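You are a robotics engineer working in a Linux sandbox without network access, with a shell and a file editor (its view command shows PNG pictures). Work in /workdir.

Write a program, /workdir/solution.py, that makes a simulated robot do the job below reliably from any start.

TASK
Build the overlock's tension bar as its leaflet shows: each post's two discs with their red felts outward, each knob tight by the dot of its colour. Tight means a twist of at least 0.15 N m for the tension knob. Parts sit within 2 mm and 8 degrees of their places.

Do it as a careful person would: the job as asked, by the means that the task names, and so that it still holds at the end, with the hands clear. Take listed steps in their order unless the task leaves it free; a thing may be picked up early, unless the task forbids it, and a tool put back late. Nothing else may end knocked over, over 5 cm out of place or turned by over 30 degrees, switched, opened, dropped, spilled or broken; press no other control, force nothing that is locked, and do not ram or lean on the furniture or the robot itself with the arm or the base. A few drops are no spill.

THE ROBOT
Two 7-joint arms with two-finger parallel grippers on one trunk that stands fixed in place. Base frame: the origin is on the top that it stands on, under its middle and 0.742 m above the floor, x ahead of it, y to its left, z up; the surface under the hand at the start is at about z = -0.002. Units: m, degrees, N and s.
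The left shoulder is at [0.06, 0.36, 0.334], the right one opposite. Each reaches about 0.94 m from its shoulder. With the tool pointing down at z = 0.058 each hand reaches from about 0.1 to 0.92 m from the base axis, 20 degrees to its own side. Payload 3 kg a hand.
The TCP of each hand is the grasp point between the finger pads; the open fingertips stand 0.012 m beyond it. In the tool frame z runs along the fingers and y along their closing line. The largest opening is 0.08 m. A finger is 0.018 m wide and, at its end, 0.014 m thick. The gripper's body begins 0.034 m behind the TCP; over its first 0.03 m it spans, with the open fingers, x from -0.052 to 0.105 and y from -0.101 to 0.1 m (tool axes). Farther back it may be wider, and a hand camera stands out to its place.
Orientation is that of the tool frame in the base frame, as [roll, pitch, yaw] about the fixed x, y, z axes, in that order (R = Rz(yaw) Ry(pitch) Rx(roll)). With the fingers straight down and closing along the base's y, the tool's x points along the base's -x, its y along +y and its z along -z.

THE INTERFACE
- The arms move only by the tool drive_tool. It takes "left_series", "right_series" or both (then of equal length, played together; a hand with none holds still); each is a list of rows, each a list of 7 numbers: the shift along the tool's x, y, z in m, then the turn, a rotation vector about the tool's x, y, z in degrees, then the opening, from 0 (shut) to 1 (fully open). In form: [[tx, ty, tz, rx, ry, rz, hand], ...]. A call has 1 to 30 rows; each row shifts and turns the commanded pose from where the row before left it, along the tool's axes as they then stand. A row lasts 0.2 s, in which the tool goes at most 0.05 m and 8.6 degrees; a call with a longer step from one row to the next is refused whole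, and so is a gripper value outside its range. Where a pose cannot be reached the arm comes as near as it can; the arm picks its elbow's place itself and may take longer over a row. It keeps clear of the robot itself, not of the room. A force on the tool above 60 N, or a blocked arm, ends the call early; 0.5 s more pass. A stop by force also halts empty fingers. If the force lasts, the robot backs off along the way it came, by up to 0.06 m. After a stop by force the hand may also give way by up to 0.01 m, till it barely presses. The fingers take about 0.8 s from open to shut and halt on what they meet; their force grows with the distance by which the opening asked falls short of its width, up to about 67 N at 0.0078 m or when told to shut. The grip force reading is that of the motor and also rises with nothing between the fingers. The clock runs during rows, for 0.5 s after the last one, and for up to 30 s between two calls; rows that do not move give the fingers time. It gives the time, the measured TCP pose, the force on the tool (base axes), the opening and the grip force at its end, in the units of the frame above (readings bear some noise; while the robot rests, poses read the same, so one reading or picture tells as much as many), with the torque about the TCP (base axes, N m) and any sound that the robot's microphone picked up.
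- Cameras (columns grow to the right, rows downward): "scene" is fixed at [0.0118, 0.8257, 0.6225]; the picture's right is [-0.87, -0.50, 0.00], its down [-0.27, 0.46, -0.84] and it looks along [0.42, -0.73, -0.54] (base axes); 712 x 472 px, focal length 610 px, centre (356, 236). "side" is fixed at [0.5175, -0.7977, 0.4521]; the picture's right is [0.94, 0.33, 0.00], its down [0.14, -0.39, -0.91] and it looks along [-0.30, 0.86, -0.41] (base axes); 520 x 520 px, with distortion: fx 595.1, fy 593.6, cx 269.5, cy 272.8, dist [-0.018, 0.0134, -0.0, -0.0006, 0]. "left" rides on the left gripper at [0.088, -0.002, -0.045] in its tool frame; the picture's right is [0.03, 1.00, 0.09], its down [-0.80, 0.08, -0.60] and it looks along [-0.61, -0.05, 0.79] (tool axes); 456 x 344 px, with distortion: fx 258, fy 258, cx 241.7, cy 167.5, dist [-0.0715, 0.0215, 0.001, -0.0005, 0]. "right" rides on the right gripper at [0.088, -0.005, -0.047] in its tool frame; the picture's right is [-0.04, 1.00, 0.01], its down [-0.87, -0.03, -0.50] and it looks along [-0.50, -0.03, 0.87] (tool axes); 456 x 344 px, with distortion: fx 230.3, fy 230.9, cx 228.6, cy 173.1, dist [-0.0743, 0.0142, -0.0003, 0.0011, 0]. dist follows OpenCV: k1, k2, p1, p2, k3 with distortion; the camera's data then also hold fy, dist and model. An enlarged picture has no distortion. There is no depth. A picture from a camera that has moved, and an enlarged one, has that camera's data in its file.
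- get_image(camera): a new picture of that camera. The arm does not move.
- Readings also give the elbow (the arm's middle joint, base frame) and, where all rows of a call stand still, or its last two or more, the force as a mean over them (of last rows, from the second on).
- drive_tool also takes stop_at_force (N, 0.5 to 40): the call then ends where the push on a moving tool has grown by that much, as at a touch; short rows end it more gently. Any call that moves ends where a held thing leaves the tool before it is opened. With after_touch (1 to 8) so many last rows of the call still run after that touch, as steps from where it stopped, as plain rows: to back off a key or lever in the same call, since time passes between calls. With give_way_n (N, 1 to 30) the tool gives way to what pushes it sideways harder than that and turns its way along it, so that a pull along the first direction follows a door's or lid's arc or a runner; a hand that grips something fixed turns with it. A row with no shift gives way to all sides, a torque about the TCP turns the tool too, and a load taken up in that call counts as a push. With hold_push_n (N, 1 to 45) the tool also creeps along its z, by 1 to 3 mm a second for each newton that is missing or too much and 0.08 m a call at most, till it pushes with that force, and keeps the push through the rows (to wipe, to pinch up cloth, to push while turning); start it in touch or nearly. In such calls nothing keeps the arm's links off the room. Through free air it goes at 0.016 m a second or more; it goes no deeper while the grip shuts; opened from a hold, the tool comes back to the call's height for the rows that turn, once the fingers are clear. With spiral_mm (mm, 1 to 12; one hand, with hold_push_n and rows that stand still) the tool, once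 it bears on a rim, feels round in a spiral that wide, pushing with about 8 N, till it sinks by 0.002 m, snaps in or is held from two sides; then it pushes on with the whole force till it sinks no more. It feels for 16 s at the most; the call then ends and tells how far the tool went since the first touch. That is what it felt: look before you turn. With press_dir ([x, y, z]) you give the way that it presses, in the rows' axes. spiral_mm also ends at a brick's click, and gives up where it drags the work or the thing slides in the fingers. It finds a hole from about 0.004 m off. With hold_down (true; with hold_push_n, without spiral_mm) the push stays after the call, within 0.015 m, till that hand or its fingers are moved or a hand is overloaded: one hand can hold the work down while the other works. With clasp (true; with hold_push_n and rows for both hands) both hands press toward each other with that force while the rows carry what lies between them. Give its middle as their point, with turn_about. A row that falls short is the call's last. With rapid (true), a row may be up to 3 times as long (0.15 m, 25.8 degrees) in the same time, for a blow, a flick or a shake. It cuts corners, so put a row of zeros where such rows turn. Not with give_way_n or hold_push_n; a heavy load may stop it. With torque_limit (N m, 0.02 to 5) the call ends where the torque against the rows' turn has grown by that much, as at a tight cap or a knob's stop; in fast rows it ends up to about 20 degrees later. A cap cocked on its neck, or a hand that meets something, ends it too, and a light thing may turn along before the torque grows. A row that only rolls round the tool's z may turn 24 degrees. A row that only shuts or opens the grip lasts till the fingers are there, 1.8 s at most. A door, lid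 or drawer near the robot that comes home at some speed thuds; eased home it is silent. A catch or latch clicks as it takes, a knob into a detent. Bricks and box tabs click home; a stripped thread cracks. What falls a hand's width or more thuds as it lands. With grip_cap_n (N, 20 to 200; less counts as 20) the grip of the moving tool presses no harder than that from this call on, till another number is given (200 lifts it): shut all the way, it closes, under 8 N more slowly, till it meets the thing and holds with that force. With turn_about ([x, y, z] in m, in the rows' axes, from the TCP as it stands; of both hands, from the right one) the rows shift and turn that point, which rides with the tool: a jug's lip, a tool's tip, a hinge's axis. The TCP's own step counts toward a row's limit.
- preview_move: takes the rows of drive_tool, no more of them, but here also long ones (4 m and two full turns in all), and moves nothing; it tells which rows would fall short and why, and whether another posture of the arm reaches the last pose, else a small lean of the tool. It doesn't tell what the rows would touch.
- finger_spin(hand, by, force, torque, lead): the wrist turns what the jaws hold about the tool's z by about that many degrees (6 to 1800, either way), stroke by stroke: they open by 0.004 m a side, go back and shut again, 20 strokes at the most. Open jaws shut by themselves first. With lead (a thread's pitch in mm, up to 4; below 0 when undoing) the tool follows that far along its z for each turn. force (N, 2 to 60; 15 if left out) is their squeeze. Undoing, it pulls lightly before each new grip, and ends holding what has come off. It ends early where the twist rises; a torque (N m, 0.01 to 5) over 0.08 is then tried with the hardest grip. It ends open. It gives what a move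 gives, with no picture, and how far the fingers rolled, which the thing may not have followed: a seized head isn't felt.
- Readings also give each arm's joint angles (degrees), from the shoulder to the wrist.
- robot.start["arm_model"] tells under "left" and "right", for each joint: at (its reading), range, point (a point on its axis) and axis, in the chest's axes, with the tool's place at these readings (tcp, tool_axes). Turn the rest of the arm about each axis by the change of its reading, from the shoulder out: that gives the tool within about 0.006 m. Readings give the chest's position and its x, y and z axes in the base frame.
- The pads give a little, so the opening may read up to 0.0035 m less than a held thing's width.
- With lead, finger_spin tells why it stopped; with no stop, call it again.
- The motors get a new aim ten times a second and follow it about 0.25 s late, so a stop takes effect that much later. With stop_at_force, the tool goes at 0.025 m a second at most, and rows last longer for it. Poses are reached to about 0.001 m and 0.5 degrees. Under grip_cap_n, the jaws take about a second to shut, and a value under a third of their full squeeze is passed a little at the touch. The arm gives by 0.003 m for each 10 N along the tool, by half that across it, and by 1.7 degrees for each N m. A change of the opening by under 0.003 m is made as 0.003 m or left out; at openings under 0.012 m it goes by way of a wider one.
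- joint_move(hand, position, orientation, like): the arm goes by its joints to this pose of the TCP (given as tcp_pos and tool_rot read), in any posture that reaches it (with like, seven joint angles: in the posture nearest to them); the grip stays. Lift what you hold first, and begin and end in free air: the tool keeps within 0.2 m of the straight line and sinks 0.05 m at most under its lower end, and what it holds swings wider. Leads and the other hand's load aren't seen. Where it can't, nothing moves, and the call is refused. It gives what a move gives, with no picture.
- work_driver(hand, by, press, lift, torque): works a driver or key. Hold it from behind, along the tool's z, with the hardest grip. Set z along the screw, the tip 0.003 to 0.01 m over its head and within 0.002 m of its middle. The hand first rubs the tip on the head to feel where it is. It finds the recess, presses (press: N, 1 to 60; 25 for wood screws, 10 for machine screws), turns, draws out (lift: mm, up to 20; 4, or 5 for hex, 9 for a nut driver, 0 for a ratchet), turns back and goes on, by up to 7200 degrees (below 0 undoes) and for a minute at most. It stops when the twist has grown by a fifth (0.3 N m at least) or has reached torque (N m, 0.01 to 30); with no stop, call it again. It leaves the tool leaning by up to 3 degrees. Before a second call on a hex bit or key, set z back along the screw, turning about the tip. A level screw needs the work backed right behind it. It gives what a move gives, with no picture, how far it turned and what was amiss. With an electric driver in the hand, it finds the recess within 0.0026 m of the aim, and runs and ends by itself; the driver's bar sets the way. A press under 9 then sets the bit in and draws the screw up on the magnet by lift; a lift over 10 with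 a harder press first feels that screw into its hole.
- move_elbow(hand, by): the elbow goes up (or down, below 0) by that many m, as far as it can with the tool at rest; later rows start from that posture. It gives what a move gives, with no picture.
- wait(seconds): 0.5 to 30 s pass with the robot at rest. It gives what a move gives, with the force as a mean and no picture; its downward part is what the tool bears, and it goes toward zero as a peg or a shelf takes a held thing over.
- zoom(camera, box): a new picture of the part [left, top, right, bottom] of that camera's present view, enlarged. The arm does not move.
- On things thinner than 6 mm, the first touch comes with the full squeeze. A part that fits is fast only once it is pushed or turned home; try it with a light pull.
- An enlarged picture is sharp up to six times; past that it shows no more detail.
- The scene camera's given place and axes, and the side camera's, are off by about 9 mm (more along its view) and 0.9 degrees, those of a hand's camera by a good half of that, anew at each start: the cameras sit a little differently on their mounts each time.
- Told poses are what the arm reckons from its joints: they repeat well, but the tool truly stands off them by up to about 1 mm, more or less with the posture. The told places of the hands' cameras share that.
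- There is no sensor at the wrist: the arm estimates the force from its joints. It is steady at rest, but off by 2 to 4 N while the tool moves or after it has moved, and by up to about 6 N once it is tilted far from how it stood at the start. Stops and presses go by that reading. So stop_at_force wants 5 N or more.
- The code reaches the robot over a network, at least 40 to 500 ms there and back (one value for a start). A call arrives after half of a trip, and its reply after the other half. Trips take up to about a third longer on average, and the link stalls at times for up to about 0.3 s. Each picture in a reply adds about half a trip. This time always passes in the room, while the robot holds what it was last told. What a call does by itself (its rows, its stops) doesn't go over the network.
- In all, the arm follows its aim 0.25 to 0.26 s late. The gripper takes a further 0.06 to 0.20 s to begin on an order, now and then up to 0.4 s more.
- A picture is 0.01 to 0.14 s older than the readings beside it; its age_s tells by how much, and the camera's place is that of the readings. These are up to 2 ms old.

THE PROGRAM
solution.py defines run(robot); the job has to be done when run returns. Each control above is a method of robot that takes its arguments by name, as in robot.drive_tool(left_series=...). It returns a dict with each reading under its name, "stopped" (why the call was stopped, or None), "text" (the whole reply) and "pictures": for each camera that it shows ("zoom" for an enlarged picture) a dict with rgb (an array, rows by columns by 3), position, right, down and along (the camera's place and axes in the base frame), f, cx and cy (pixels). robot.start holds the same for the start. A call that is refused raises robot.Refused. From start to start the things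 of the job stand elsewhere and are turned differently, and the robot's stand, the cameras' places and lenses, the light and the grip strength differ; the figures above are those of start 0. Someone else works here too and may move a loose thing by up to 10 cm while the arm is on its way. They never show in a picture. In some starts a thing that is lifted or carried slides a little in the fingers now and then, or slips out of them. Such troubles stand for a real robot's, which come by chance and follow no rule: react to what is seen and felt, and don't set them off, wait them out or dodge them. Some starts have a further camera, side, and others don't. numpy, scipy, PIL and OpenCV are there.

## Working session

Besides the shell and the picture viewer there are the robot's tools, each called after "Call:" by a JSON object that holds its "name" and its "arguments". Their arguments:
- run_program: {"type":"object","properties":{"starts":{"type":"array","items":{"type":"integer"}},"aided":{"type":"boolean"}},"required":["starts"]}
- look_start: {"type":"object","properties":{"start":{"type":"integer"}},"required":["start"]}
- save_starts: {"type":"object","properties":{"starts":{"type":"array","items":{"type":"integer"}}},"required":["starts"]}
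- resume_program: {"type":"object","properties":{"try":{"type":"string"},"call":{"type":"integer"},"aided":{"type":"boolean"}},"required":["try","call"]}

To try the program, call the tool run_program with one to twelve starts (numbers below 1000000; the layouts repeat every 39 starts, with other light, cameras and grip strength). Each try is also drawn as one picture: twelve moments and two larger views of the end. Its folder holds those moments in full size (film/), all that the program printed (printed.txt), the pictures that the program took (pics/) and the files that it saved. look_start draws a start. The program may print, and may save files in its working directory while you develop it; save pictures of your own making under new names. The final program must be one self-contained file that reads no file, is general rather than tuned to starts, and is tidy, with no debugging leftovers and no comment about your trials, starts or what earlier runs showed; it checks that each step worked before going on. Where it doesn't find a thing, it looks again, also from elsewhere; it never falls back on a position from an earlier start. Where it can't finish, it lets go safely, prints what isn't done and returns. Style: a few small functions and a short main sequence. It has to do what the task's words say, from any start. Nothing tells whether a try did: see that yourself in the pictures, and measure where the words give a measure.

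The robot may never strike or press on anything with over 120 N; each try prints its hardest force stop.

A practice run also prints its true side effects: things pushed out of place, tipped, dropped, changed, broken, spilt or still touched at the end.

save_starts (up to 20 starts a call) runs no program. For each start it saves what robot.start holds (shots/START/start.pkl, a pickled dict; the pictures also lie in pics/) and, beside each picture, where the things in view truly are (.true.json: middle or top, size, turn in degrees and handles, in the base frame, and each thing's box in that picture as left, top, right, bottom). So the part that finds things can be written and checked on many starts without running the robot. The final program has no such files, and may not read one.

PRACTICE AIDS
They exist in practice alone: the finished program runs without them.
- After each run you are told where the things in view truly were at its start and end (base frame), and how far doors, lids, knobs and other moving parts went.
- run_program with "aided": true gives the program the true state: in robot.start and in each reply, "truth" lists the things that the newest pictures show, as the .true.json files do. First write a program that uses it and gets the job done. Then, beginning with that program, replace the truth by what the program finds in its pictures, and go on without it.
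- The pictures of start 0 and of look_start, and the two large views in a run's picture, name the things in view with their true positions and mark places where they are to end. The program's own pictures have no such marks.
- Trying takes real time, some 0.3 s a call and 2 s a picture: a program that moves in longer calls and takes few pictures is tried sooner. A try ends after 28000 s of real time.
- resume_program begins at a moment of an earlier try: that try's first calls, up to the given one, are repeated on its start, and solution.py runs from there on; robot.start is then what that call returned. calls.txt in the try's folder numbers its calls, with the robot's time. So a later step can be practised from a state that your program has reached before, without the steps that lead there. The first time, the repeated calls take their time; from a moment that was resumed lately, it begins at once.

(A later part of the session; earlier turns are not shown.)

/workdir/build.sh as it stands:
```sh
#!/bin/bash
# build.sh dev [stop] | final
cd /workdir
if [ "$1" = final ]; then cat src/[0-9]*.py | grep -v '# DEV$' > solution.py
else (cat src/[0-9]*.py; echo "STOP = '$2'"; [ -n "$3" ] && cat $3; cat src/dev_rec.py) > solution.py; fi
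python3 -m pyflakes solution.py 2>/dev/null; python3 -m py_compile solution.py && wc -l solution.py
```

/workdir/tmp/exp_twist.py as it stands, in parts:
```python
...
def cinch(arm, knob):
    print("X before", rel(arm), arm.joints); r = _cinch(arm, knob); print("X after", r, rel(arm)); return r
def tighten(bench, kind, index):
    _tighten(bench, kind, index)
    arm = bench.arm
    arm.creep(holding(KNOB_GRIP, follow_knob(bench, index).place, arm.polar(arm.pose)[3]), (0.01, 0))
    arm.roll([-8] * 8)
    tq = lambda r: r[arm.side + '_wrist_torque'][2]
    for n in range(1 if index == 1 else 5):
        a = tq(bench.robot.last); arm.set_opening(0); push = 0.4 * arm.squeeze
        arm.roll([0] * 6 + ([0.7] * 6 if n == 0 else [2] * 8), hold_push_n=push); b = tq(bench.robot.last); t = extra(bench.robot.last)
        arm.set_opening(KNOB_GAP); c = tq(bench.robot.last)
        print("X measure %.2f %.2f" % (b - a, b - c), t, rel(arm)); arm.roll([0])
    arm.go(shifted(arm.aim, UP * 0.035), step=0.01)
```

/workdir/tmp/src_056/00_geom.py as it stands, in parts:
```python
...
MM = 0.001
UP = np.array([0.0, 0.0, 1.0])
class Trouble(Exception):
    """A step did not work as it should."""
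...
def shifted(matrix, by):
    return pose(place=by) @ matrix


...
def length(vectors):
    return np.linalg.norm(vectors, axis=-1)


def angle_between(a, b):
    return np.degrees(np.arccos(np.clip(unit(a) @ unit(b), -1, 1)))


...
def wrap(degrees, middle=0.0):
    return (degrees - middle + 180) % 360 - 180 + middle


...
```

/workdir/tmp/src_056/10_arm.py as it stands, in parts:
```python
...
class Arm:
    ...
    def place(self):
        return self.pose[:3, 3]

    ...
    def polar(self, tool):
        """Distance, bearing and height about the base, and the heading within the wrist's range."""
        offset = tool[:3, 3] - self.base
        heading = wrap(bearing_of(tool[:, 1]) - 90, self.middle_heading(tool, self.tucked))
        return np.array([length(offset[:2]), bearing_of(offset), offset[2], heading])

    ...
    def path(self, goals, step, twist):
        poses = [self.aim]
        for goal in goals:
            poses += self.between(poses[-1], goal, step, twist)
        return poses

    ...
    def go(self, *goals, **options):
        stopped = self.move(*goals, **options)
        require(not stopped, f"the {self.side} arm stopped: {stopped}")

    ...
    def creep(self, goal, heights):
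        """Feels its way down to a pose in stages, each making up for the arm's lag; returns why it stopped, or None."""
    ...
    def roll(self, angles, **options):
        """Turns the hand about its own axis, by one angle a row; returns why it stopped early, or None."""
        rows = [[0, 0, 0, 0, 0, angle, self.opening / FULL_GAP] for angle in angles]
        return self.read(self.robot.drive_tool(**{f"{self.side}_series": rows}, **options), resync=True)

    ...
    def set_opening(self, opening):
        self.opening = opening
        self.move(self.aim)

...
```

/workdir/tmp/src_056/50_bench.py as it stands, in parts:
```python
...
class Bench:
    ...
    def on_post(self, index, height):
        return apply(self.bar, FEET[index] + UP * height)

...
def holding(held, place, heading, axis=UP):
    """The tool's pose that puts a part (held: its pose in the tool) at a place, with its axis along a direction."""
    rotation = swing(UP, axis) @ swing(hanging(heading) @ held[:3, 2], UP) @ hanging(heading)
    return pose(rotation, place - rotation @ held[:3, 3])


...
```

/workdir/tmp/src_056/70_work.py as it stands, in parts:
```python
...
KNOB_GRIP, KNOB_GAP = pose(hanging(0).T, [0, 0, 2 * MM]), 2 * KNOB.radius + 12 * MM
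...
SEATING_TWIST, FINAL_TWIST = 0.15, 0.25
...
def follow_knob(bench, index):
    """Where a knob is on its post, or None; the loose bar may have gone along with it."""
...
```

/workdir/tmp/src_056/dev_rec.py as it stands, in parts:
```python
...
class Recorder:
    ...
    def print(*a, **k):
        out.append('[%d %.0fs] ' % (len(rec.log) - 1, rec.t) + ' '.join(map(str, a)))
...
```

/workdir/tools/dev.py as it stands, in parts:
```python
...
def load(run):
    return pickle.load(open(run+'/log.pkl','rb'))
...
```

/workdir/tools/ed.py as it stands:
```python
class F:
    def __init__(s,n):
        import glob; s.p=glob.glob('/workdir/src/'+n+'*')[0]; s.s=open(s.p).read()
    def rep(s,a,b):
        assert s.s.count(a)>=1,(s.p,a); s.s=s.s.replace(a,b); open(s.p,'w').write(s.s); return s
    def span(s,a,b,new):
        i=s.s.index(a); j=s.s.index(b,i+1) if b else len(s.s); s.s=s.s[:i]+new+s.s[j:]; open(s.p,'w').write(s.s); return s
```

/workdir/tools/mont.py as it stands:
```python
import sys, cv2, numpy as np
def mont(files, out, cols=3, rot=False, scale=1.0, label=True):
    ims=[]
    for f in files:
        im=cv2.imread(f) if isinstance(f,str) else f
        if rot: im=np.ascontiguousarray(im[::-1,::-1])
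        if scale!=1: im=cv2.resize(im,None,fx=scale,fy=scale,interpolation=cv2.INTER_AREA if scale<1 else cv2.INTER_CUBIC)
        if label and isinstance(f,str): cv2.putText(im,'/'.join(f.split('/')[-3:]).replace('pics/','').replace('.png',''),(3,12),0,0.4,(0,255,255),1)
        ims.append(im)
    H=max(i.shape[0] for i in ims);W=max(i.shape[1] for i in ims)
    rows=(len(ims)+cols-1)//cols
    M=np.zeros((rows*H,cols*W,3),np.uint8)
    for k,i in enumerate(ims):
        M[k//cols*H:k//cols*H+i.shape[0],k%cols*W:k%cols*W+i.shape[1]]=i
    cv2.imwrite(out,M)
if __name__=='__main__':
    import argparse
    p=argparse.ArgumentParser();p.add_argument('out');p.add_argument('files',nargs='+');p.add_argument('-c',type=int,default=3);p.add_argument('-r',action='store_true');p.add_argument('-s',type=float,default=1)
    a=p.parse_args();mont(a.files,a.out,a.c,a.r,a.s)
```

View /workdir/tmp/a.png

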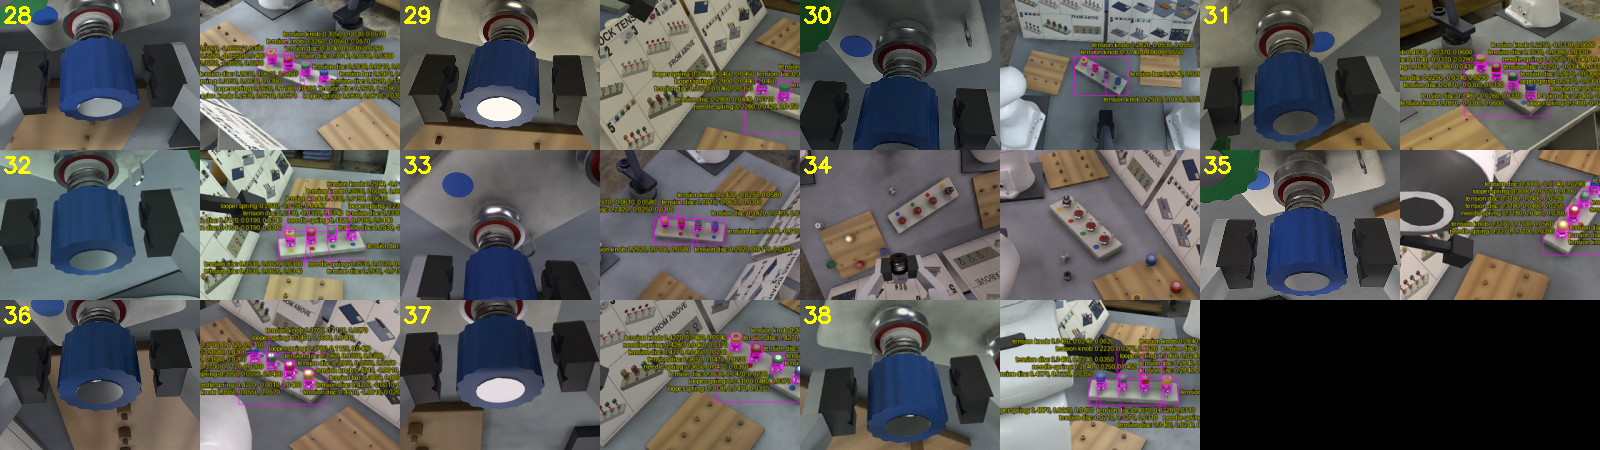

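```bash
cd /workdir && for r in runs/044*; do echo $r; grep -E "X |cinch" $r/out.txt | sed -E 's/^\[[^]]*\] *//; s/ \[.*//; s/stopped in row ([0-9]+).*/r\1/; s/knob -?[0-9]+ //; s/X measure/M/; s/X before/B/; s/X after/A/' | cut -c1-48 | tr '\n' ';'; echo; done; cat > tmp/rel.py <<'E'
import sys; sys.path.insert(0,'tools')
from dev import *
for run in sorted(glob.glob('runs/055*')):
    log=load(run); out=[]
    for i,e in enumerate(log):
        if 'torque_limit' not in e[1]: continue
        s='left' if 'left_series' in e[1] else 'right'; row=[]
        try:
            for j in (i-2,i-1,i,i+1,i+2):
                r=log[j][2]; T=r['truth']; p=np.array(r[s+'_tcp_pos'])
                k=[t for t in T if t['name']=='tension knob' and np.linalg.norm(t['centre']-p)<0.02][0]; b=[t for t in T if t['name']=='tension bar'][0]
                row.append(((k['yaw']-b['yaw']),r[s+'_wrist_torque'][2]))
        except Exception: continue
        a=np.array(row); out.append('d%+.0f%+.0f%+.0f T%.2f,%.2f'%(*((a[2:,0]-a[1,0]+180)%360-180),*(a[2:4,1]-a[4,1])))
    print(run[9:],' | '.join(out))
E
python3 tmp/rel.py
```

```text
runs/044_start40
B bar 19 rel 64;cinch r7;cinch twist 0.75;A True bar 19 rel 34;M 0.59 0.55  bar 19 rel 31;B bar 19 rel 120;cinch r3;cinch twist 0.55;A True bar 19 rel 101;M 0.51 0.45  bar 19 rel 98;M 0.65 0.71  bar 19 rel 88;M 1.13 1.03  bar 19 rel 73;M 1.30 1.32  bar 19 rel 58;M 1.33 1.39  bar 19 rel 48;
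runs/044_start45
B bar -178 rel 21;cinch r3;cinch twist 0.16;A True bar -178 rel 14;M 0.37 0.38  bar -178 rel 10;B bar -178 rel 345;cinch r3;cinch twist 0.39;A True bar -178 rel 341;M 0.38 0.38  bar -178 rel 340;M 0.22 0.14  bar -178 rel 340;M 0.41 0.45  bar -178 rel 335;M 0.49 0.48  bar -178 rel 334;M 0.43 0.38  bar -178 rel 334;
runs/044_start52
B bar -137 rel 354;cinch r3;cinch twist 0.12;A True bar -137 rel 347;M 0.38 0.39 head pan, tilt:;B bar -137 rel 290;cinch r3;cinch twist 0.40;A True bar -137 rel 272;M 0.39 0.33 head pan, tilt:;M 0.11 0.18 head pan, tilt:;M 0.44 0.36 head pan, tilt:;M 0.29 0.27 head pan, tilt:;M 0.43 0.43 head pan, tilt:;
runs/044_start56
B bar 74 rel 266;cinch r3;cinch twist 0.10;A True bar 74 rel 257;M 0.34 0.28  bar 74 rel 254;B bar 74 rel 4;cinch r3;cinch twist 0.15;A True bar 74 rel 355;M 0.30 0.27  bar 74 rel 352;M 0.12 0.20  bar 74 rel 347;M 0.13 0.05  bar 74 rel 347;M 0.45 0.48  bar 74 rel 343;M 0.21 0.24  bar 74 rel 343;
runs/044_start82
B bar -73 rel 272;cinch r3;cinch twist 0.59;A True bar -73 rel 250;M 0.26 0.28  bar -73 rel 250;B bar -73 rel 207;cinch r3;cinch twist 0.62;A True bar -73 rel 185;M 0.27 0.25  bar -73 rel 185;M 0.93 0.90  bar -74 rel 174;M 0.89 0.86  bar -75 rel 167;M 0.55 0.50  bar -76 rel 166;M 0.70 0.66  bar -77 rel 166;
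runs/044_start97
B bar 68 rel 135;cinch r3;cinch twist 0.50;A True bar 66 rel 115;M 0.56 0.53  bar 65 rel 113;B bar 64 rel 292;cinch r2;cinch twist 0.33;A True bar 62 rel 274;M 0.54 0.60  bar 61 rel 273;M 0.83 0.65  bar 57 rel 269;M 0.44 0.61  bar 46 rel 264;M 0.53 0.45  bar 31 rel 263;M 0.65 0.65  bar 17 rel 261;
start157 d-1-18-18 T-0.30,0.45 | d-1-17-17 T-0.32,0.53 | d-1-18-18 T-0.04,0.49
start159 d+0-19-19 T0.06,0.61 | d-1-20-20 T-0.27,0.60 | d+0-18-18 T-0.30,0.60
start161 d-2-19-19 T-0.09,0.65 | d-4-14-14 T-0.08,0.88 | d+0-19-19 T-0.12,0.75
start162 d-5-24-24 T0.00,0.66 | d-1-19-19 T-0.15,0.59 | d-2-20-20 T-0.39,0.56
start164 d-1-18-18 T-0.43,0.53 | d-1-19-19 T-0.12,0.56 | d-15-27-27 T-0.43,0.49
start168 d-1-19-19 T-0.09,0.55 | d-1-20-20 T-0.19,0.44 | d-12-30-30 T-0.05,0.62
start169 d-9-27-27 T-0.08,0.63 | d-6-24-24 T-0.34,0.62 | d-1-19-19 T0.12,0.47
start171 d-11-23-24 T0.01,0.46 | d-3-18-18 T-0.23,0.31 | d-6-19-19 T-0.21,0.48
start173 d+1-1-1 T-0.38,0.33 | d-1-10-10 T-0.25,0.25 | d-10-14-14 T-0.31,0.36
start175 d-6-25-25 T0.01,0.67 | d-1-19-19 T-0.13,0.55 | d-5-23-23 T-0.13,0.62
```

```bash
cd /workdir && cat > tmp/e.py <<'E'
import sys; sys.path.insert(0,'tools')
from ed import F
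f=F('10')
f.rep('''        self.joints = np.array(reply[f"{self.side}_joint angles"])
''','''        self.joints, self.twist = np.array(reply[f"{self.side}_joint angles"]), reply[f"{self.side}_wrist_torque"][2]
''')
f=F('70')
f.rep('SEATING_TWIST, FINAL_TWIST = 0.15, 0.25','TIGHT = 0.15\nTWIST_MARGINS = (0.17, 0.15, 0.12, 0.09, 0.06)')
f.rep('np.interp(askew, [0, 10, 20, 40, 90], [0, 1, 4.5, 6.5, 18])','slant')
f.rep('''        blind = 3 *''','''        slant = np.interp(askew, [0, 10, 20, 54, 66, 90], [0, 1, 4.5, 8, 14, 19])
        blind = 3 *''')
f.rep('''        options.append((arm, tool, costs[index] - costs.min() + 0.25 * angle_between(axis, UP) + 50''','''        slant = np.interp(angle_between(axis, UP), [0, 30, 50, 90], [0, 6, 18, 22])
        options.append((arm, tool, costs[index] - costs.min() + slant + 50''')
f.rep('[], None, 12','[], None, 24').rep('patience -= 6 if','patience -= 10 if')
f.span('def cinch','def tighten','''def cinch(arm, knob):
    """Turns a knob a little with the hardest grip; returns the twist that leaves the wrist as the fingers open.
    The hand presses down, with a share of what its grip can bear, so that the loose bar doesn't turn along."""
    arm.creep(holding(KNOB_GRIP, knob.place, arm.polar(arm.pose)[3]), (0,))
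    arm.set_opening(0)
    arm.roll([0] * 6 + [2] * 6, hold_push_n=max(0.3 * arm.squeeze, 1))
    loaded = arm.twist
    squeeze = arm.squeeze  # DEV
    arm.set_opening(KNOB_GAP)
    print("   cinch", squeeze, "twist %.2f" % (loaded - arm.twist))  # DEV
    return loaded - arm.twist


''')
f.span('''        if reply["stopped"] and knob.place[2]''','''    raise Trouble("it does not get tight")''','''        if reply["stopped"] and knob.place[2] < bench.on_post(index, 42.5 * MM)[2]:
            arm.roll([-8] * 8)
            if any(cinch(arm, knob) > TIGHT + margin for margin in TWIST_MARGINS):
                arm.go(shifted(arm.aim, UP * 0.035), step=0.01)
                return
''')
f.rep('torque=SEATING_TWIST','torque=TIGHT')
f.rep('"""Screws a knob down until it takes the twist;','"""Screws a knob down until the twist is measured with a margin;')
E
python3 tmp/e.py; cat > tmp/exp_cinch.py <<'E'

_steps, _cinch, _draw = leaflet_steps, cinch, draw_back
def leaflet_steps():
    return [s for s in _steps() if s[-1] in (0, 3)]
def rel(arm):
    T = arm.robot.truth
    try:
        k = [t for t in T if t['name'] == 'tension knob' and length(t['centre'] - arm.place) < 0.02]; b = [t for t in T if t['name'] == 'tension bar'][0]
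        return np.array([k[0]['yaw'] - b['yaw'] if k else np.nan, b['yaw']])
    except Exception: return np.full(2, np.nan)
def cinch(arm, knob, tag="X"):
    a = rel(arm); r = _cinch(arm, knob); print(tag, "T%.2f k%+.0f b%+.0f" % (r, *wrap(rel(arm) - a))); return r
def draw_back(bench, index):
    knob = follow_knob(bench, index); bench.arm.roll([-8] * 4)
    for _ in range(2): cinch(bench.arm, knob, "X free")
    _draw(bench, index)
E
./build.sh dev x tmp/exp_cinch.py
```

```text
1582 solution.py
```

Call:
{"name": "run_program", "arguments": {"starts": [30,157,97,129,173,56], "aided": true}}

```text
start 30: the program ran to its end; ended at 932 s after 463 calls; force stops 0; side effects: none; picture: runs/057_start30/film.png
truly, at the start (base frame, m): tension bar middle [0.242, 0.028, 0.022], turned -106.0 degrees; tension disc middle [0.251, 0.39, 0.011], turned 84.0 degrees; tension disc middle [0.339, 0.371, 0.011], turned 89.0 degrees; needle spring middle [0.204, -0.236, 0.0], turned -139.0 degrees; tension disc middle [0.328, 0.32, 0.011], turned 80.0 degrees; tension disc middle [0.24, 0.339, 0.011], turned -88.0 degrees; needle spring middle [0.366, -0.363, 0.008], turned -155.0 degrees; tension disc middle [0.229, 0.288, 0.011], turned -116.0 degrees; tension disc middle [0.317, 0.269, 0.011], turned -94.0 degrees; looper spring middle [0.22, -0.296, 0.008], turned 138.0 degrees; tension disc middle [0.306, 0.218, 0.011], turned 77.0 degrees; tension disc middle [0.218, 0.237, 0.011], turned 66.0 degrees; looper spring middle [0.245, -0.255, 0.008], turned -7.0 degrees; tension knob middle [0.332, -0.334, 0.009], turned -18.0 degrees; tension knob middle [0.307, -0.176, 0.009], turned 28.0 degrees; tension knob middle [0.37, -0.279,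 0.009], turned -44.0 degrees
truly, at the end (base frame, m): tension bar middle [0.244, 0.034, 0.022], turned -108.0 degrees; tension disc middle [0.251, 0.39, 0.011], turned 84.0 degrees; tension disc middle [0.339, 0.371, 0.011], turned 89.0 degrees; needle spring middle [0.204, -0.236, 0.0], turned -139.0 degrees; tension disc middle [0.328, 0.32, 0.011], turned 80.0 degrees; tension disc middle [0.217, -0.055, 0.027], turned -62.0 degrees; needle spring middle [0.276, 0.122, 0.037], turned -130.0 degrees; tension disc middle [0.217, -0.055, 0.023], turned -89.0 degrees; tension disc middle [0.276, 0.122, 0.027], turned -52.0 degrees; looper spring middle [0.217, -0.055, 0.037], turned 92.0 degrees; tension disc middle [0.276, 0.121, 0.023], turned 137.0 degrees; tension disc middle [0.218, 0.237, 0.011], turned 66.0 degrees; looper spring middle [0.245, -0.255, 0.008], turned -7.0 degrees; tension knob middle [0.276, 0.121, 0.055], turned 21.0 degrees; tension knob middle [0.307, -0.176, 0.009], turned 28.0 degrees; tension knob middle [0.37, -0.279, 0.009], turned -44.0 degrees
real 1024 s [463 932s] DONE

start 157: the program ran to its end; ended at 862 s after 481 calls; force stops 0; side effects: none; picture: runs/057_start157/film.png
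truly, at the start (base frame, m): tension bar middle [0.357, 0.027, 0.025], turned 19.0 degrees; tension disc middle [0.367, -0.109, 0.014], turned 96.0 degrees; tension disc middle [0.454, -0.086, 0.014], turned -69.0 degrees; needle spring middle [0.373, 0.476, 0.011], turned 123.0 degrees; tension disc middle [0.468, -0.137, 0.014], turned 78.0 degrees; tension disc middle [0.38, -0.159, 0.014], turned 97.0 degrees; needle spring middle [0.263, 0.34, 0.011], turned 11.0 degrees; tension disc middle [0.393, -0.21, 0.014], turned -78.0 degrees; tension disc middle [0.481, -0.187, 0.014], turned 88.0 degrees; looper spring middle [0.238, 0.312, 0.011], turned 134.0 degrees; tension disc middle [0.493, -0.237, 0.014], turned -60.0 degrees; tension disc middle [0.406, -0.259, 0.014], turned -85.0 degrees; looper spring middle [0.373, -0.315, 0.003], turned 39.0 degrees; tension knob middle [0.317, 0.403, 0.013], turned -24.0 degrees; tension knob middle [0.428, -0.082, 0.013], turned 36.0 degrees; tension knob middle [0.413, 0.309, 0.013], turned 106.0 degrees
truly, at the end (base frame, m): tension bar middle [0.365, 0.014, 0.025], turned 5.0 degrees; tension disc middle [0.272, 0.008, 0.027], turned 102.0 degrees; tension disc middle [0.454, -0.086, 0.014], turned -68.0 degrees; needle spring middle [0.373, 0.476, 0.011], turned 123.0 degrees; tension disc middle [0.457, 0.025, 0.027], turned 147.0 degrees; tension disc middle [0.457, 0.025, 0.031], turned 147.0 degrees; needle spring middle [0.271, 0.008, 0.041], turned 117.0 degrees; tension disc middle [0.393, -0.21, 0.014], turned -78.0 degrees; tension disc middle [0.48, -0.187, 0.014], turned 88.0 degrees; looper spring middle [0.457, 0.025, 0.041], turned 93.0 degrees; tension disc middle [0.493, -0.237, 0.014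], turned -60.0 degrees; tension disc middle [0.272, 0.008, 0.031], turned -51.0 degrees; looper spring middle [0.373, -0.315, 0.003], turned 39.0 degrees; tension knob middle [0.272, 0.008, 0.058], turned 147.0 degrees; tension knob middle [0.427, -0.082, 0.013], turned 36.0 degrees; tension knob middle [0.413, 0.309, 0.013], turned 106.0 degrees
real 1041 s [481 862s] DONE

start 97: the program ran to its end; ended at 1173 s after 519 calls; force stops 0; side effects: none; picture: runs/057_start97/film.png
truly, at the start (base frame, m): tension bar middle [0.25, 0.023, 0.021], turned 71.0 degrees; tension disc middle [0.24, 0.398, 0.01], turned -77.0 degrees; tension disc middle [0.33, 0.393, 0.01], turned 73.0 degrees; needle spring middle [0.271, -0.256, 0.007], turned 81.0 degrees; tension disc middle [0.327, 0.34, 0.01], turned 70.0 degrees; tension disc middle [0.236, 0.346, 0.01], turned -110.0 degrees; needle spring middle [0.184, -0.283, 0.007], turned -88.0 degrees; tension disc middle [0.233, 0.294, 0.01], turned 96.0 degrees; tension disc middle [0.324, 0.288, 0.01], turned 74.0 degrees; looper spring middle [0.219, -0.163, 0.007], turned -17.0 degrees; tension disc middle [0.321, 0.236, 0.01], turned 93.0 degrees; tension disc middle [0.231, 0.242, 0.01], turned 67.0 degrees; looper spring middle [0.161, -0.149, -0.001], turned -91.0 degrees; tension knob middle [0.323, -0.281, 0.008], turned 26.0 degrees; tension knob middle [0.339, -0.244, 0.008], turned -46.0 degrees; tension knob middle [0.296, -0.377, 0.005], turned 68.0 degrees
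truly, at the end (base frame, m): tension bar middle [0.254, 0.032, 0.021], turned 66.0 degrees; tension disc middle [0.289, 0.118, 0.023], turned 46.0 degrees; tension disc middle [0.33, 0.393, 0.01], turned 73.0 degrees; needle spring middle [0.214, -0.052, 0.037], turned 12.0 degrees; tension disc middle [0.327, 0.34, 0.01], turned 70.0 degrees; tension disc middle [0.237, 0.346, 0.01], turned -110.0 degrees; needle spring middle [0.204, -0.272, 0.007], turned -89.0 degrees; tension disc middle [0.234, 0.294, 0.01], turned 97.0 degrees; tension disc middle [0.289, 0.118, 0.027], turned 110.0 degrees; looper spring middle [0.239, -0.152, 0.007], turned -18.0 degrees; tension disc middle [0.214, -0.052, 0.023], turned 132.0 degrees; tension disc middle [0.214, -0.052, 0.027], turned 87.0 degrees; looper spring middle [0.289, 0.118, 0.037], turned -3.0 degrees; tension knob middle [0.213, -0.052, 0.054], turned -105.0 degrees; tension knob middle [0.358, -0.234, 0.008], turned -47.0 degrees; tension knob middle [0.297, -0.375, 0.0], turned 61.0 degrees
real 1634 s [519 1173s] DONE

start 129: the program ran to its end; ended at 805 s after 452 calls; force stops 0; side effects: none; picture: runs/057_start129/film.png
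truly, at the start (base frame, m): tension bar middle [0.318, 0.05, 0.022], turned -16.0 degrees; tension disc middle [0.361, 0.33, 0.01], turned 64.0 degrees; tension disc middle [0.447, 0.303, 0.01], turned -122.0 degrees; needle spring middle [0.226, -0.273, 0.007], turned 100.0 degrees; tension disc middle [0.431, 0.254, 0.01], turned 71.0 degrees; tension disc middle [0.345, 0.281, 0.01], turned 67.0 degrees; needle spring middle [0.375, -0.234, 0.007], turned -87.0 degrees; tension disc middle [0.329, 0.231, 0.01], turned 85.0 degrees; tension disc middle [0.415, 0.204, 0.01], turned -123.0 degrees; looper spring middle [0.255, -0.225, 0.007], turned 90.0 degrees; tension disc middle [0.4, 0.154, 0.01], turned 62.0 degrees; tension disc middle [0.314, 0.182, 0.01], turned -107.0 degrees; looper spring middle [0.262, -0.178, 0.007], turned 50.0 degrees; tension knob middle [0.322, -0.397, 0.009], turned 49.0 degrees; tension knob middle [0.333, -0.202, 0.009], turned -144.0 degrees; tension knob middle [0.285, -0.312, 0.009], turned -73.0 degrees
truly, at the end (base frame, m): tension bar middle [0.317, 0.05, 0.022], turned -16.0 degrees; tension disc middle [0.361, 0.33, 0.01], turned 64.0 degrees; tension disc middle [0.447, 0.303, 0.01], turned -122.0 degrees; needle spring middle [0.226, -0.273, 0.007], turned 100.0 degrees; tension disc middle [0.406, 0.027, 0.023], turned 25.0 degrees; tension disc middle [0.228, 0.078, 0.027], turned 36.0 degrees; needle spring middle [0.228, 0.078, 0.037], turned -29.0 degrees; tension disc middle [0.228, 0.078, 0.023], turned 52.0 degrees; tension disc middle [0.415, 0.204, 0.01], turned -123.0 degrees; looper spring middle [0.255, -0.225, 0.007], turned 90.0 degrees; tension disc middle [0.4, 0.154, 0.01], turned 62.0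 degrees; tension disc middle [0.406, 0.026, 0.027], turned -136.0 degrees; looper spring middle [0.407, 0.027, 0.037], turned 62.0 degrees; tension knob middle [0.228, 0.079, 0.054], turned 3.0 degrees; tension knob middle [0.333, -0.202, 0.009], turned -144.0 degrees; tension knob middle [0.285, -0.312, 0.009], turned -73.0 degrees
real 886 s [452 805s] DONE

start 173: the program ran to its end; ended at 1005 s after 471 calls; force stops 0; side effects: none; picture: runs/057_start173/film.png
truly, at the start (base frame, m): tension bar middle [0.202, 0.03, 0.022], turned 74.0 degrees; tension disc middle [0.244, -0.174, 0.011], turned -91.0 degrees; tension disc middle [0.333, -0.183, 0.011], turned -118.0 degrees; needle spring middle [0.327, 0.355, 0.008], turned -10.0 degrees; tension disc middle [0.328, -0.235, 0.011], turned -106.0 degrees; tension disc middle [0.239, -0.227, 0.011], turned -94.0 degrees; needle spring middle [0.311, -0.169, 0.008], turned -55.0 degrees; tension disc middle [0.234, -0.278, 0.011], turned 108.0 degrees; tension disc middle [0.324, -0.287, 0.011], turned -95.0 degrees; looper spring middle [0.336, 0.298, 0.008], turned -51.0 degrees; tension disc middle [0.319, -0.338, 0.011], turned -106.0 degrees; tension disc middle [0.229, -0.33, 0.011], turned 94.0 degrees; looper spring middle [0.285, 0.265, 0.008], turned 97.0 degrees; tension knob middle [0.401, 0.204, 0.009], turned -8.0 degrees; tension knob middle [0.465, 0.336, 0.009], turned 47.0 degrees; tension knob middle [0.27, -0.379, 0.001], turned 3.0 degrees
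truly, at the end (base frame, m): tension bar middle [0.201, 0.033, 0.022], turned 74.0 degrees; tension disc middle [0.244, -0.175, 0.011], turned -91.0 degrees; tension disc middle [0.334, -0.183, 0.011], turned -118.0 degrees; needle spring middle [0.171, -0.056, 0.038], turned -11.0 degrees; tension disc middle [0.171, -0.056, 0.024], turned 162.0 degrees; tension disc middle [0.171, -0.056, 0.028], turned -174.0 degrees; needle spring middle [0.312, -0.17, 0.008], turned -55.0 degrees; tension disc middle [0.234, -0.278, 0.011], turned 108.0 degrees; tension disc middle [0.324, -0.287, 0.011], turned -95.0 degrees; looper spring middle [0.224, 0.122, 0.038], turned 13.0 degrees; tension disc middle [0.224, 0.122, 0.024], turned -154.0 degrees; tension disc middle [0.224, 0.122, 0.028], turned 50.0 degrees; looper spring middle [0.285, 0.265, 0.008], turned 97.0 degrees; tension knob middle [0.172, -0.056, 0.055], turned -36.0 degrees; tension knob middle [0.465, 0.336, 0.009], turned 47.0 degrees; tension knob middle [0.27, -0.379, 0.001], turned 3.0 degrees
real 1059 s [471 1004s] DONE

start 56: the program ran to its end; ended at 870 s after 470 calls; force stops 0; side effects: none; picture: runs/057_start56/film.png
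truly, at the start (base frame, m): tension bar middle [0.202, 0.03, 0.022], turned 74.0 degrees; tension disc middle [0.244, -0.174, 0.011], turned -91.0 degrees; tension disc middle [0.333, -0.183, 0.011], turned -118.0 degrees; needle spring middle [0.327, 0.355, 0.008], turned -10.0 degrees; tension disc middle [0.329, -0.235, 0.011], turned -106.0 degrees; tension disc middle [0.239, -0.227, 0.011], turned -94.0 degrees; needle spring middle [0.311, -0.169, 0.008], turned -55.0 degrees; tension disc middle [0.234, -0.278, 0.011], turned 108.0 degrees; tension disc middle [0.324, -0.287, 0.011], turned -95.0 degrees; looper spring middle [0.336, 0.298, 0.008], turned -51.0 degrees; tension disc middle [0.319, -0.338, 0.011], turned -106.0 degrees; tension disc middle [0.229, -0.33, 0.011], turned 94.0 degrees; looper spring middle [0.285, 0.265, 0.008], turned 97.0 degrees; tension knob middle [0.401, 0.204, 0.009], turned -8.0 degrees; tension knob middle [0.465, 0.336, 0.009], turned 47.0 degrees; tension knob middle [0.27, -0.379, 0.001], turned 3.0 degrees
truly, at the end (base frame, m): tension bar middle [0.199, 0.032, 0.022], turned 73.0 degrees; tension disc middle [0.224, 0.121, 0.024], turned -169.0 degrees; tension disc middle [0.169, -0.056, 0.028], turned 91.0 degrees; needle spring middle [0.168, -0.056, 0.038], turned -13.0 degrees; tension disc middle [0.169, -0.056, 0.024], turned 160.0 degrees; tension disc middle [0.239, -0.227, 0.011], turned -94.0 degrees; needle spring middle [0.311, -0.169, 0.008], turned -55.0 degrees; tension disc middle [0.234, -0.278, 0.011], turned 108.0 degrees; tension disc middle [0.224, 0.121, 0.028], turned -141.0 degrees; looper spring middle [0.224, 0.121, 0.038], turned 5.0 degrees; tension disc middle [0.319,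 -0.338, 0.011], turned -106.0 degrees; tension disc middle [0.229, -0.33, 0.011], turned 94.0 degrees; looper spring middle [0.285, 0.265, 0.008], turned 97.0 degrees; tension knob middle [0.168, -0.056, 0.055], turned -42.0 degrees; tension knob middle [0.465, 0.336, 0.009], turned 47.0 degrees; tension knob middle [0.27, -0.379, 0.001], turned 3.0 degrees
real 917 s [470 870s] DONE
```

```bash
cd /workdir && ls runs | tail -20 && for d in runs/057_*; do echo == $d; grep "\] X" $d/out.txt | cut -c1-400; done
```

```text
055_start171
055_start173
055_start175
056_start28
056_start29
056_start30
056_start31
056_start32
056_start33
056_start34
056_start35
056_start36
056_start37
056_start38
057_start129
057_start157
057_start173
057_start30
057_start56
057_start97
== runs/057_start129
[350 434s] X free T-0.01 k-11 b+0
[354 441s] X free T-0.02 k-13 b+0
[364 501s] X free T-0.01 k-12 b+0
[368 508s] X free T0.02 k-12 b+0
[376 565s] X T0.28 k-11 b+0
[380 572s] X T0.46 k-7 b+0
[424 660s] X free T0.00 k+nan b+0
[428 668s] X free T0.02 k+nan b+0
[438 728s] X free T0.03 k+nan b+0
[442 734s] X free T0.02 k+nan b+0
[450 798s] X T0.38 k+nan b+0
== runs/057_start157
[346 418s] X free T0.02 k-13 b+0
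[350 425s] X free T0.01 k-13 b+0
[360 487s] X free T0.02 k-12 b+0
[364 494s] X free T0.00 k-13 b+0
[374 552s] X free T0.50 k-11 b+0
[378 559s] X free T0.53 k-6 b-4
[386 583s] X T0.22 k+0 b+0
[390 590s] X T0.59 k-2 b-7
[449 703s] X free T-0.02 k+nan b+0
[453 710s] X free T0.01 k+nan b+0
[463 772s] X free T0.00 k+nan b+0
[467 778s] X free T0.01 k+nan b+0
[475 847s] X T0.29 k+nan b+0
[479 855s] X T0.36 k+nan b-1
== runs/057_start173
[365 595s] X free T0.02 k-13 b+0
[369 603s] X free T0.03 k-12 b+0
[379 657s] X free T0.01 k-12 b+0
[383 665s] X free T0.02 k-12 b-1
[391 732s] X T0.39 k-11 b+0
[441 854s] X free T0.00 k+nan b+0
[445 862s] X free T0.02 k+nan b+0
[457 928s] X free T0.02 k+nan b+0
[461 936s] X free T0.02 k+nan b+0
[469 996s] X T0.36 k+nan b+1
== runs/057_start30
[351 510s] X free T-0.02 k-10 b+0
[355 517s] X free T0.03 k-12 b+1
[365 574s] X free T0.03 k-15 b-1
[369 581s] X free T-0.03 k-13 b+1
[377 652s] X T0.25 k-10 b-1
[381 661s] X T0.27 k-12 b+1
[385 669s] X T0.46 k-11 b-1
[434 780s] X free T-0.02 k+nan b+0
[438 788s] X free T-0.02 k+nan b+0
[448 854s] X free T0.01 k+nan b+0
[452 861s] X free T0.02 k+nan b+0
[460 923s] X T0.47 k+nan b+1
== runs/057_start56
[364 485s] X free T0.02 k-12 b+0
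[368 492s] X free T0.02 k-13 b+0
[378 543s] X free T0.00 k-12 b+0
[382 550s] X free T0.02 k-12 b+0
[390 615s] X T0.40 k-11 b+0
[438 724s] X free T0.02 k+nan b+0
[442 731s] X free T0.01 k+nan b+0
[452 792s] X free T0.01 k+nan b+0
[456 798s] X free T0.02 k+nan b+0
[464 856s] X T0.16 k+nan b+0
[468 862s] X T0.39 k+nan b+0
== runs/057_start97
[381 616s] X free T-0.01 k-13 b+0
[385 624s] X free T0.03 k-14 b+0
[395 690s] X free T0.04 k-12 b-1
[399 698s] X free T0.09 k-15 b+2
[409 767s] X free T-0.02 k-14 b+1
[413 775s] X free T-0.01 k-12 b+0
[425 845s] X free T0.01 k-15 b+0
[429 853s] X free T0.00 k-14 b+0
[439 893s] X T0.45 k-10 b-1
[486 1006s] X free T-0.01 k+nan b+0
[490 1013s] X free T0.05 k+nan b+0
[502 1082s] X free T0.02 k+nan b+0
[506 1090s] X free T-0.01 k+nan b+0
[516 1163s] X T0.41 k+nan b-2
```

```bash
cd /workdir && diff -r tmp/src_056 src; wc -l src/*; cat build.sh
```

```text
diff -r tmp/src_056/10_arm.py src/10_arm.py
34c34
<         self.joints = np.array(reply[f"{self.side}_joint angles"])
---
>         self.joints, self.twist = np.array(reply[f"{self.side}_joint angles"]), reply[f"{self.side}_wrist_torque"][2]
diff -r tmp/src_056/70_work.py src/70_work.py
11c11,12
< SEATING_TWIST, FINAL_TWIST = 0.15, 0.25
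---
> TIGHT = 0.15
> TWIST_MARGINS = (0.17, 0.15, 0.12, 0.09, 0.06)
78a80
>         slant = np.interp(askew, [0, 10, 20, 54, 66, 90], [0, 1, 4.5, 8, 14, 19])
80c82
<         options.append((arm, tool, costs[arm] + leaning + blind + np.interp(askew, [0, 10, 20, 40, 90], [0, 1, 4.5, 6.5, 18])))
---
>         options.append((arm, tool, costs[arm] + leaning + blind + slant))
179c181,182
<         options.append((arm, tool, costs[index] - costs.min() + 0.25 * angle_between(axis, UP) + 50 * (arm.reach(tool) < NEAREST_REACH)))
---
>         slant = np.interp(angle_between(axis, UP), [0, 30, 50, 90], [0, 6, 18, 22])
>         options.append((arm, tool, costs[index] - costs.min() + slant + 50 * (arm.reach(tool) < NEAREST_REACH)))
311c314
<     bench.tried, bench.shunned, patience = [], None, 12
---
>     bench.tried, bench.shunned, patience = [], None, 24
317c320
<             patience -= 6 if "passed its limit" in str(trouble) else 1
---
>             patience -= 10 if "passed its limit" in str(trouble) else 1
387,389c390,391
<     """Turns a seated knob to the final twist and a little beyond; returns whether it took that twist.
<     The hand presses down, with a share of what its grip can bear, so that the loose bar can't turn along."""
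<     arm.roll([-8] * 8)
---
>     """Turns a knob a little with the hardest grip; returns the twist that leaves the wrist as the fingers open.
>     The hand presses down, with a share of what its grip can bear, so that the loose bar doesn't turn along."""
392,398c394,396
<     push = max(0.3 * arm.squeeze, 1)
<     arm.roll([0] * 6, hold_push_n=push)
<     tight = "torque" in str(arm.roll([2] * 22, hold_push_n=push, torque_limit=FINAL_TWIST))
<     print("   cinch", arm.robot.last["stopped"], arm.squeeze)  # DEV
<     if tight:
<         arm.roll([0] * 6 + [2] * 10, hold_push_n=push)
<     held = arm.robot.last[arm.side + "_wrist_torque"][2]  # DEV
---
>     arm.roll([0] * 6 + [2] * 6, hold_push_n=max(0.3 * arm.squeeze, 1))
>     loaded = arm.twist
>     squeeze = arm.squeeze  # DEV
400,401c398,399
<     print("   cinch twist %.2f" % (held - arm.robot.last[arm.side + "_wrist_torque"][2]))  # DEV
<     return tight
---
>     print("   cinch", squeeze, "twist %.2f" % (loaded - arm.twist))  # DEV
>     return loaded - arm.twist
405c403
<     """Screws a knob down until it takes the twist; one that has come off is put on again first."""
---
>     """Screws a knob down until the twist is measured with a margin; one that has come off is put on again first."""
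419c417
<         reply = bench.robot.finger_spin(hand=arm.side, by=720, lead=1.0, torque=SEATING_TWIST)
---
>         reply = bench.robot.finger_spin(hand=arm.side, by=720, lead=1.0, torque=TIGHT)
425,427c423,427
<         if reply["stopped"] and knob.place[2] < bench.on_post(index, 42.5 * MM)[2] and cinch(arm, knob):
<             arm.go(shifted(arm.aim, UP * 0.035), step=0.01)
<             return
---
>         if reply["stopped"] and knob.place[2] < bench.on_post(index, 42.5 * MM)[2]:
>             arm.roll([-8] * 8)
>             if any(cinch(arm, knob) > TIGHT + margin for margin in TWIST_MARGINS):
>                 arm.go(shifted(arm.aim, UP * 0.035), step=0.01)
>                 return
  154 src/00_geom.py
  172 src/10_arm.py
  125 src/20_edges.py
   91 src/30_shapes.py
  169 src/40_spots.py
  192 src/50_bench.py
  148 src/60_survey.py
  428 src/70_work.py
   43 src/80_main.py
   43 src/dev_rec.py
 1565 total
#!/bin/bash
# build.sh dev [stop] | final
cd /workdir
if [ "$1" = final ]; then cat src/[0-9]*.py | grep -v '# DEV$' > solution.py
else (cat src/[0-9]*.py; echo "STOP = '$2'"; [ -n "$3" ] && cat $3; cat src/dev_rec.py) > solution.py; fi
python3 -m pyflakes solution.py 2>/dev/null; python3 -m py_compile solution.py && wc -l solution.py
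```

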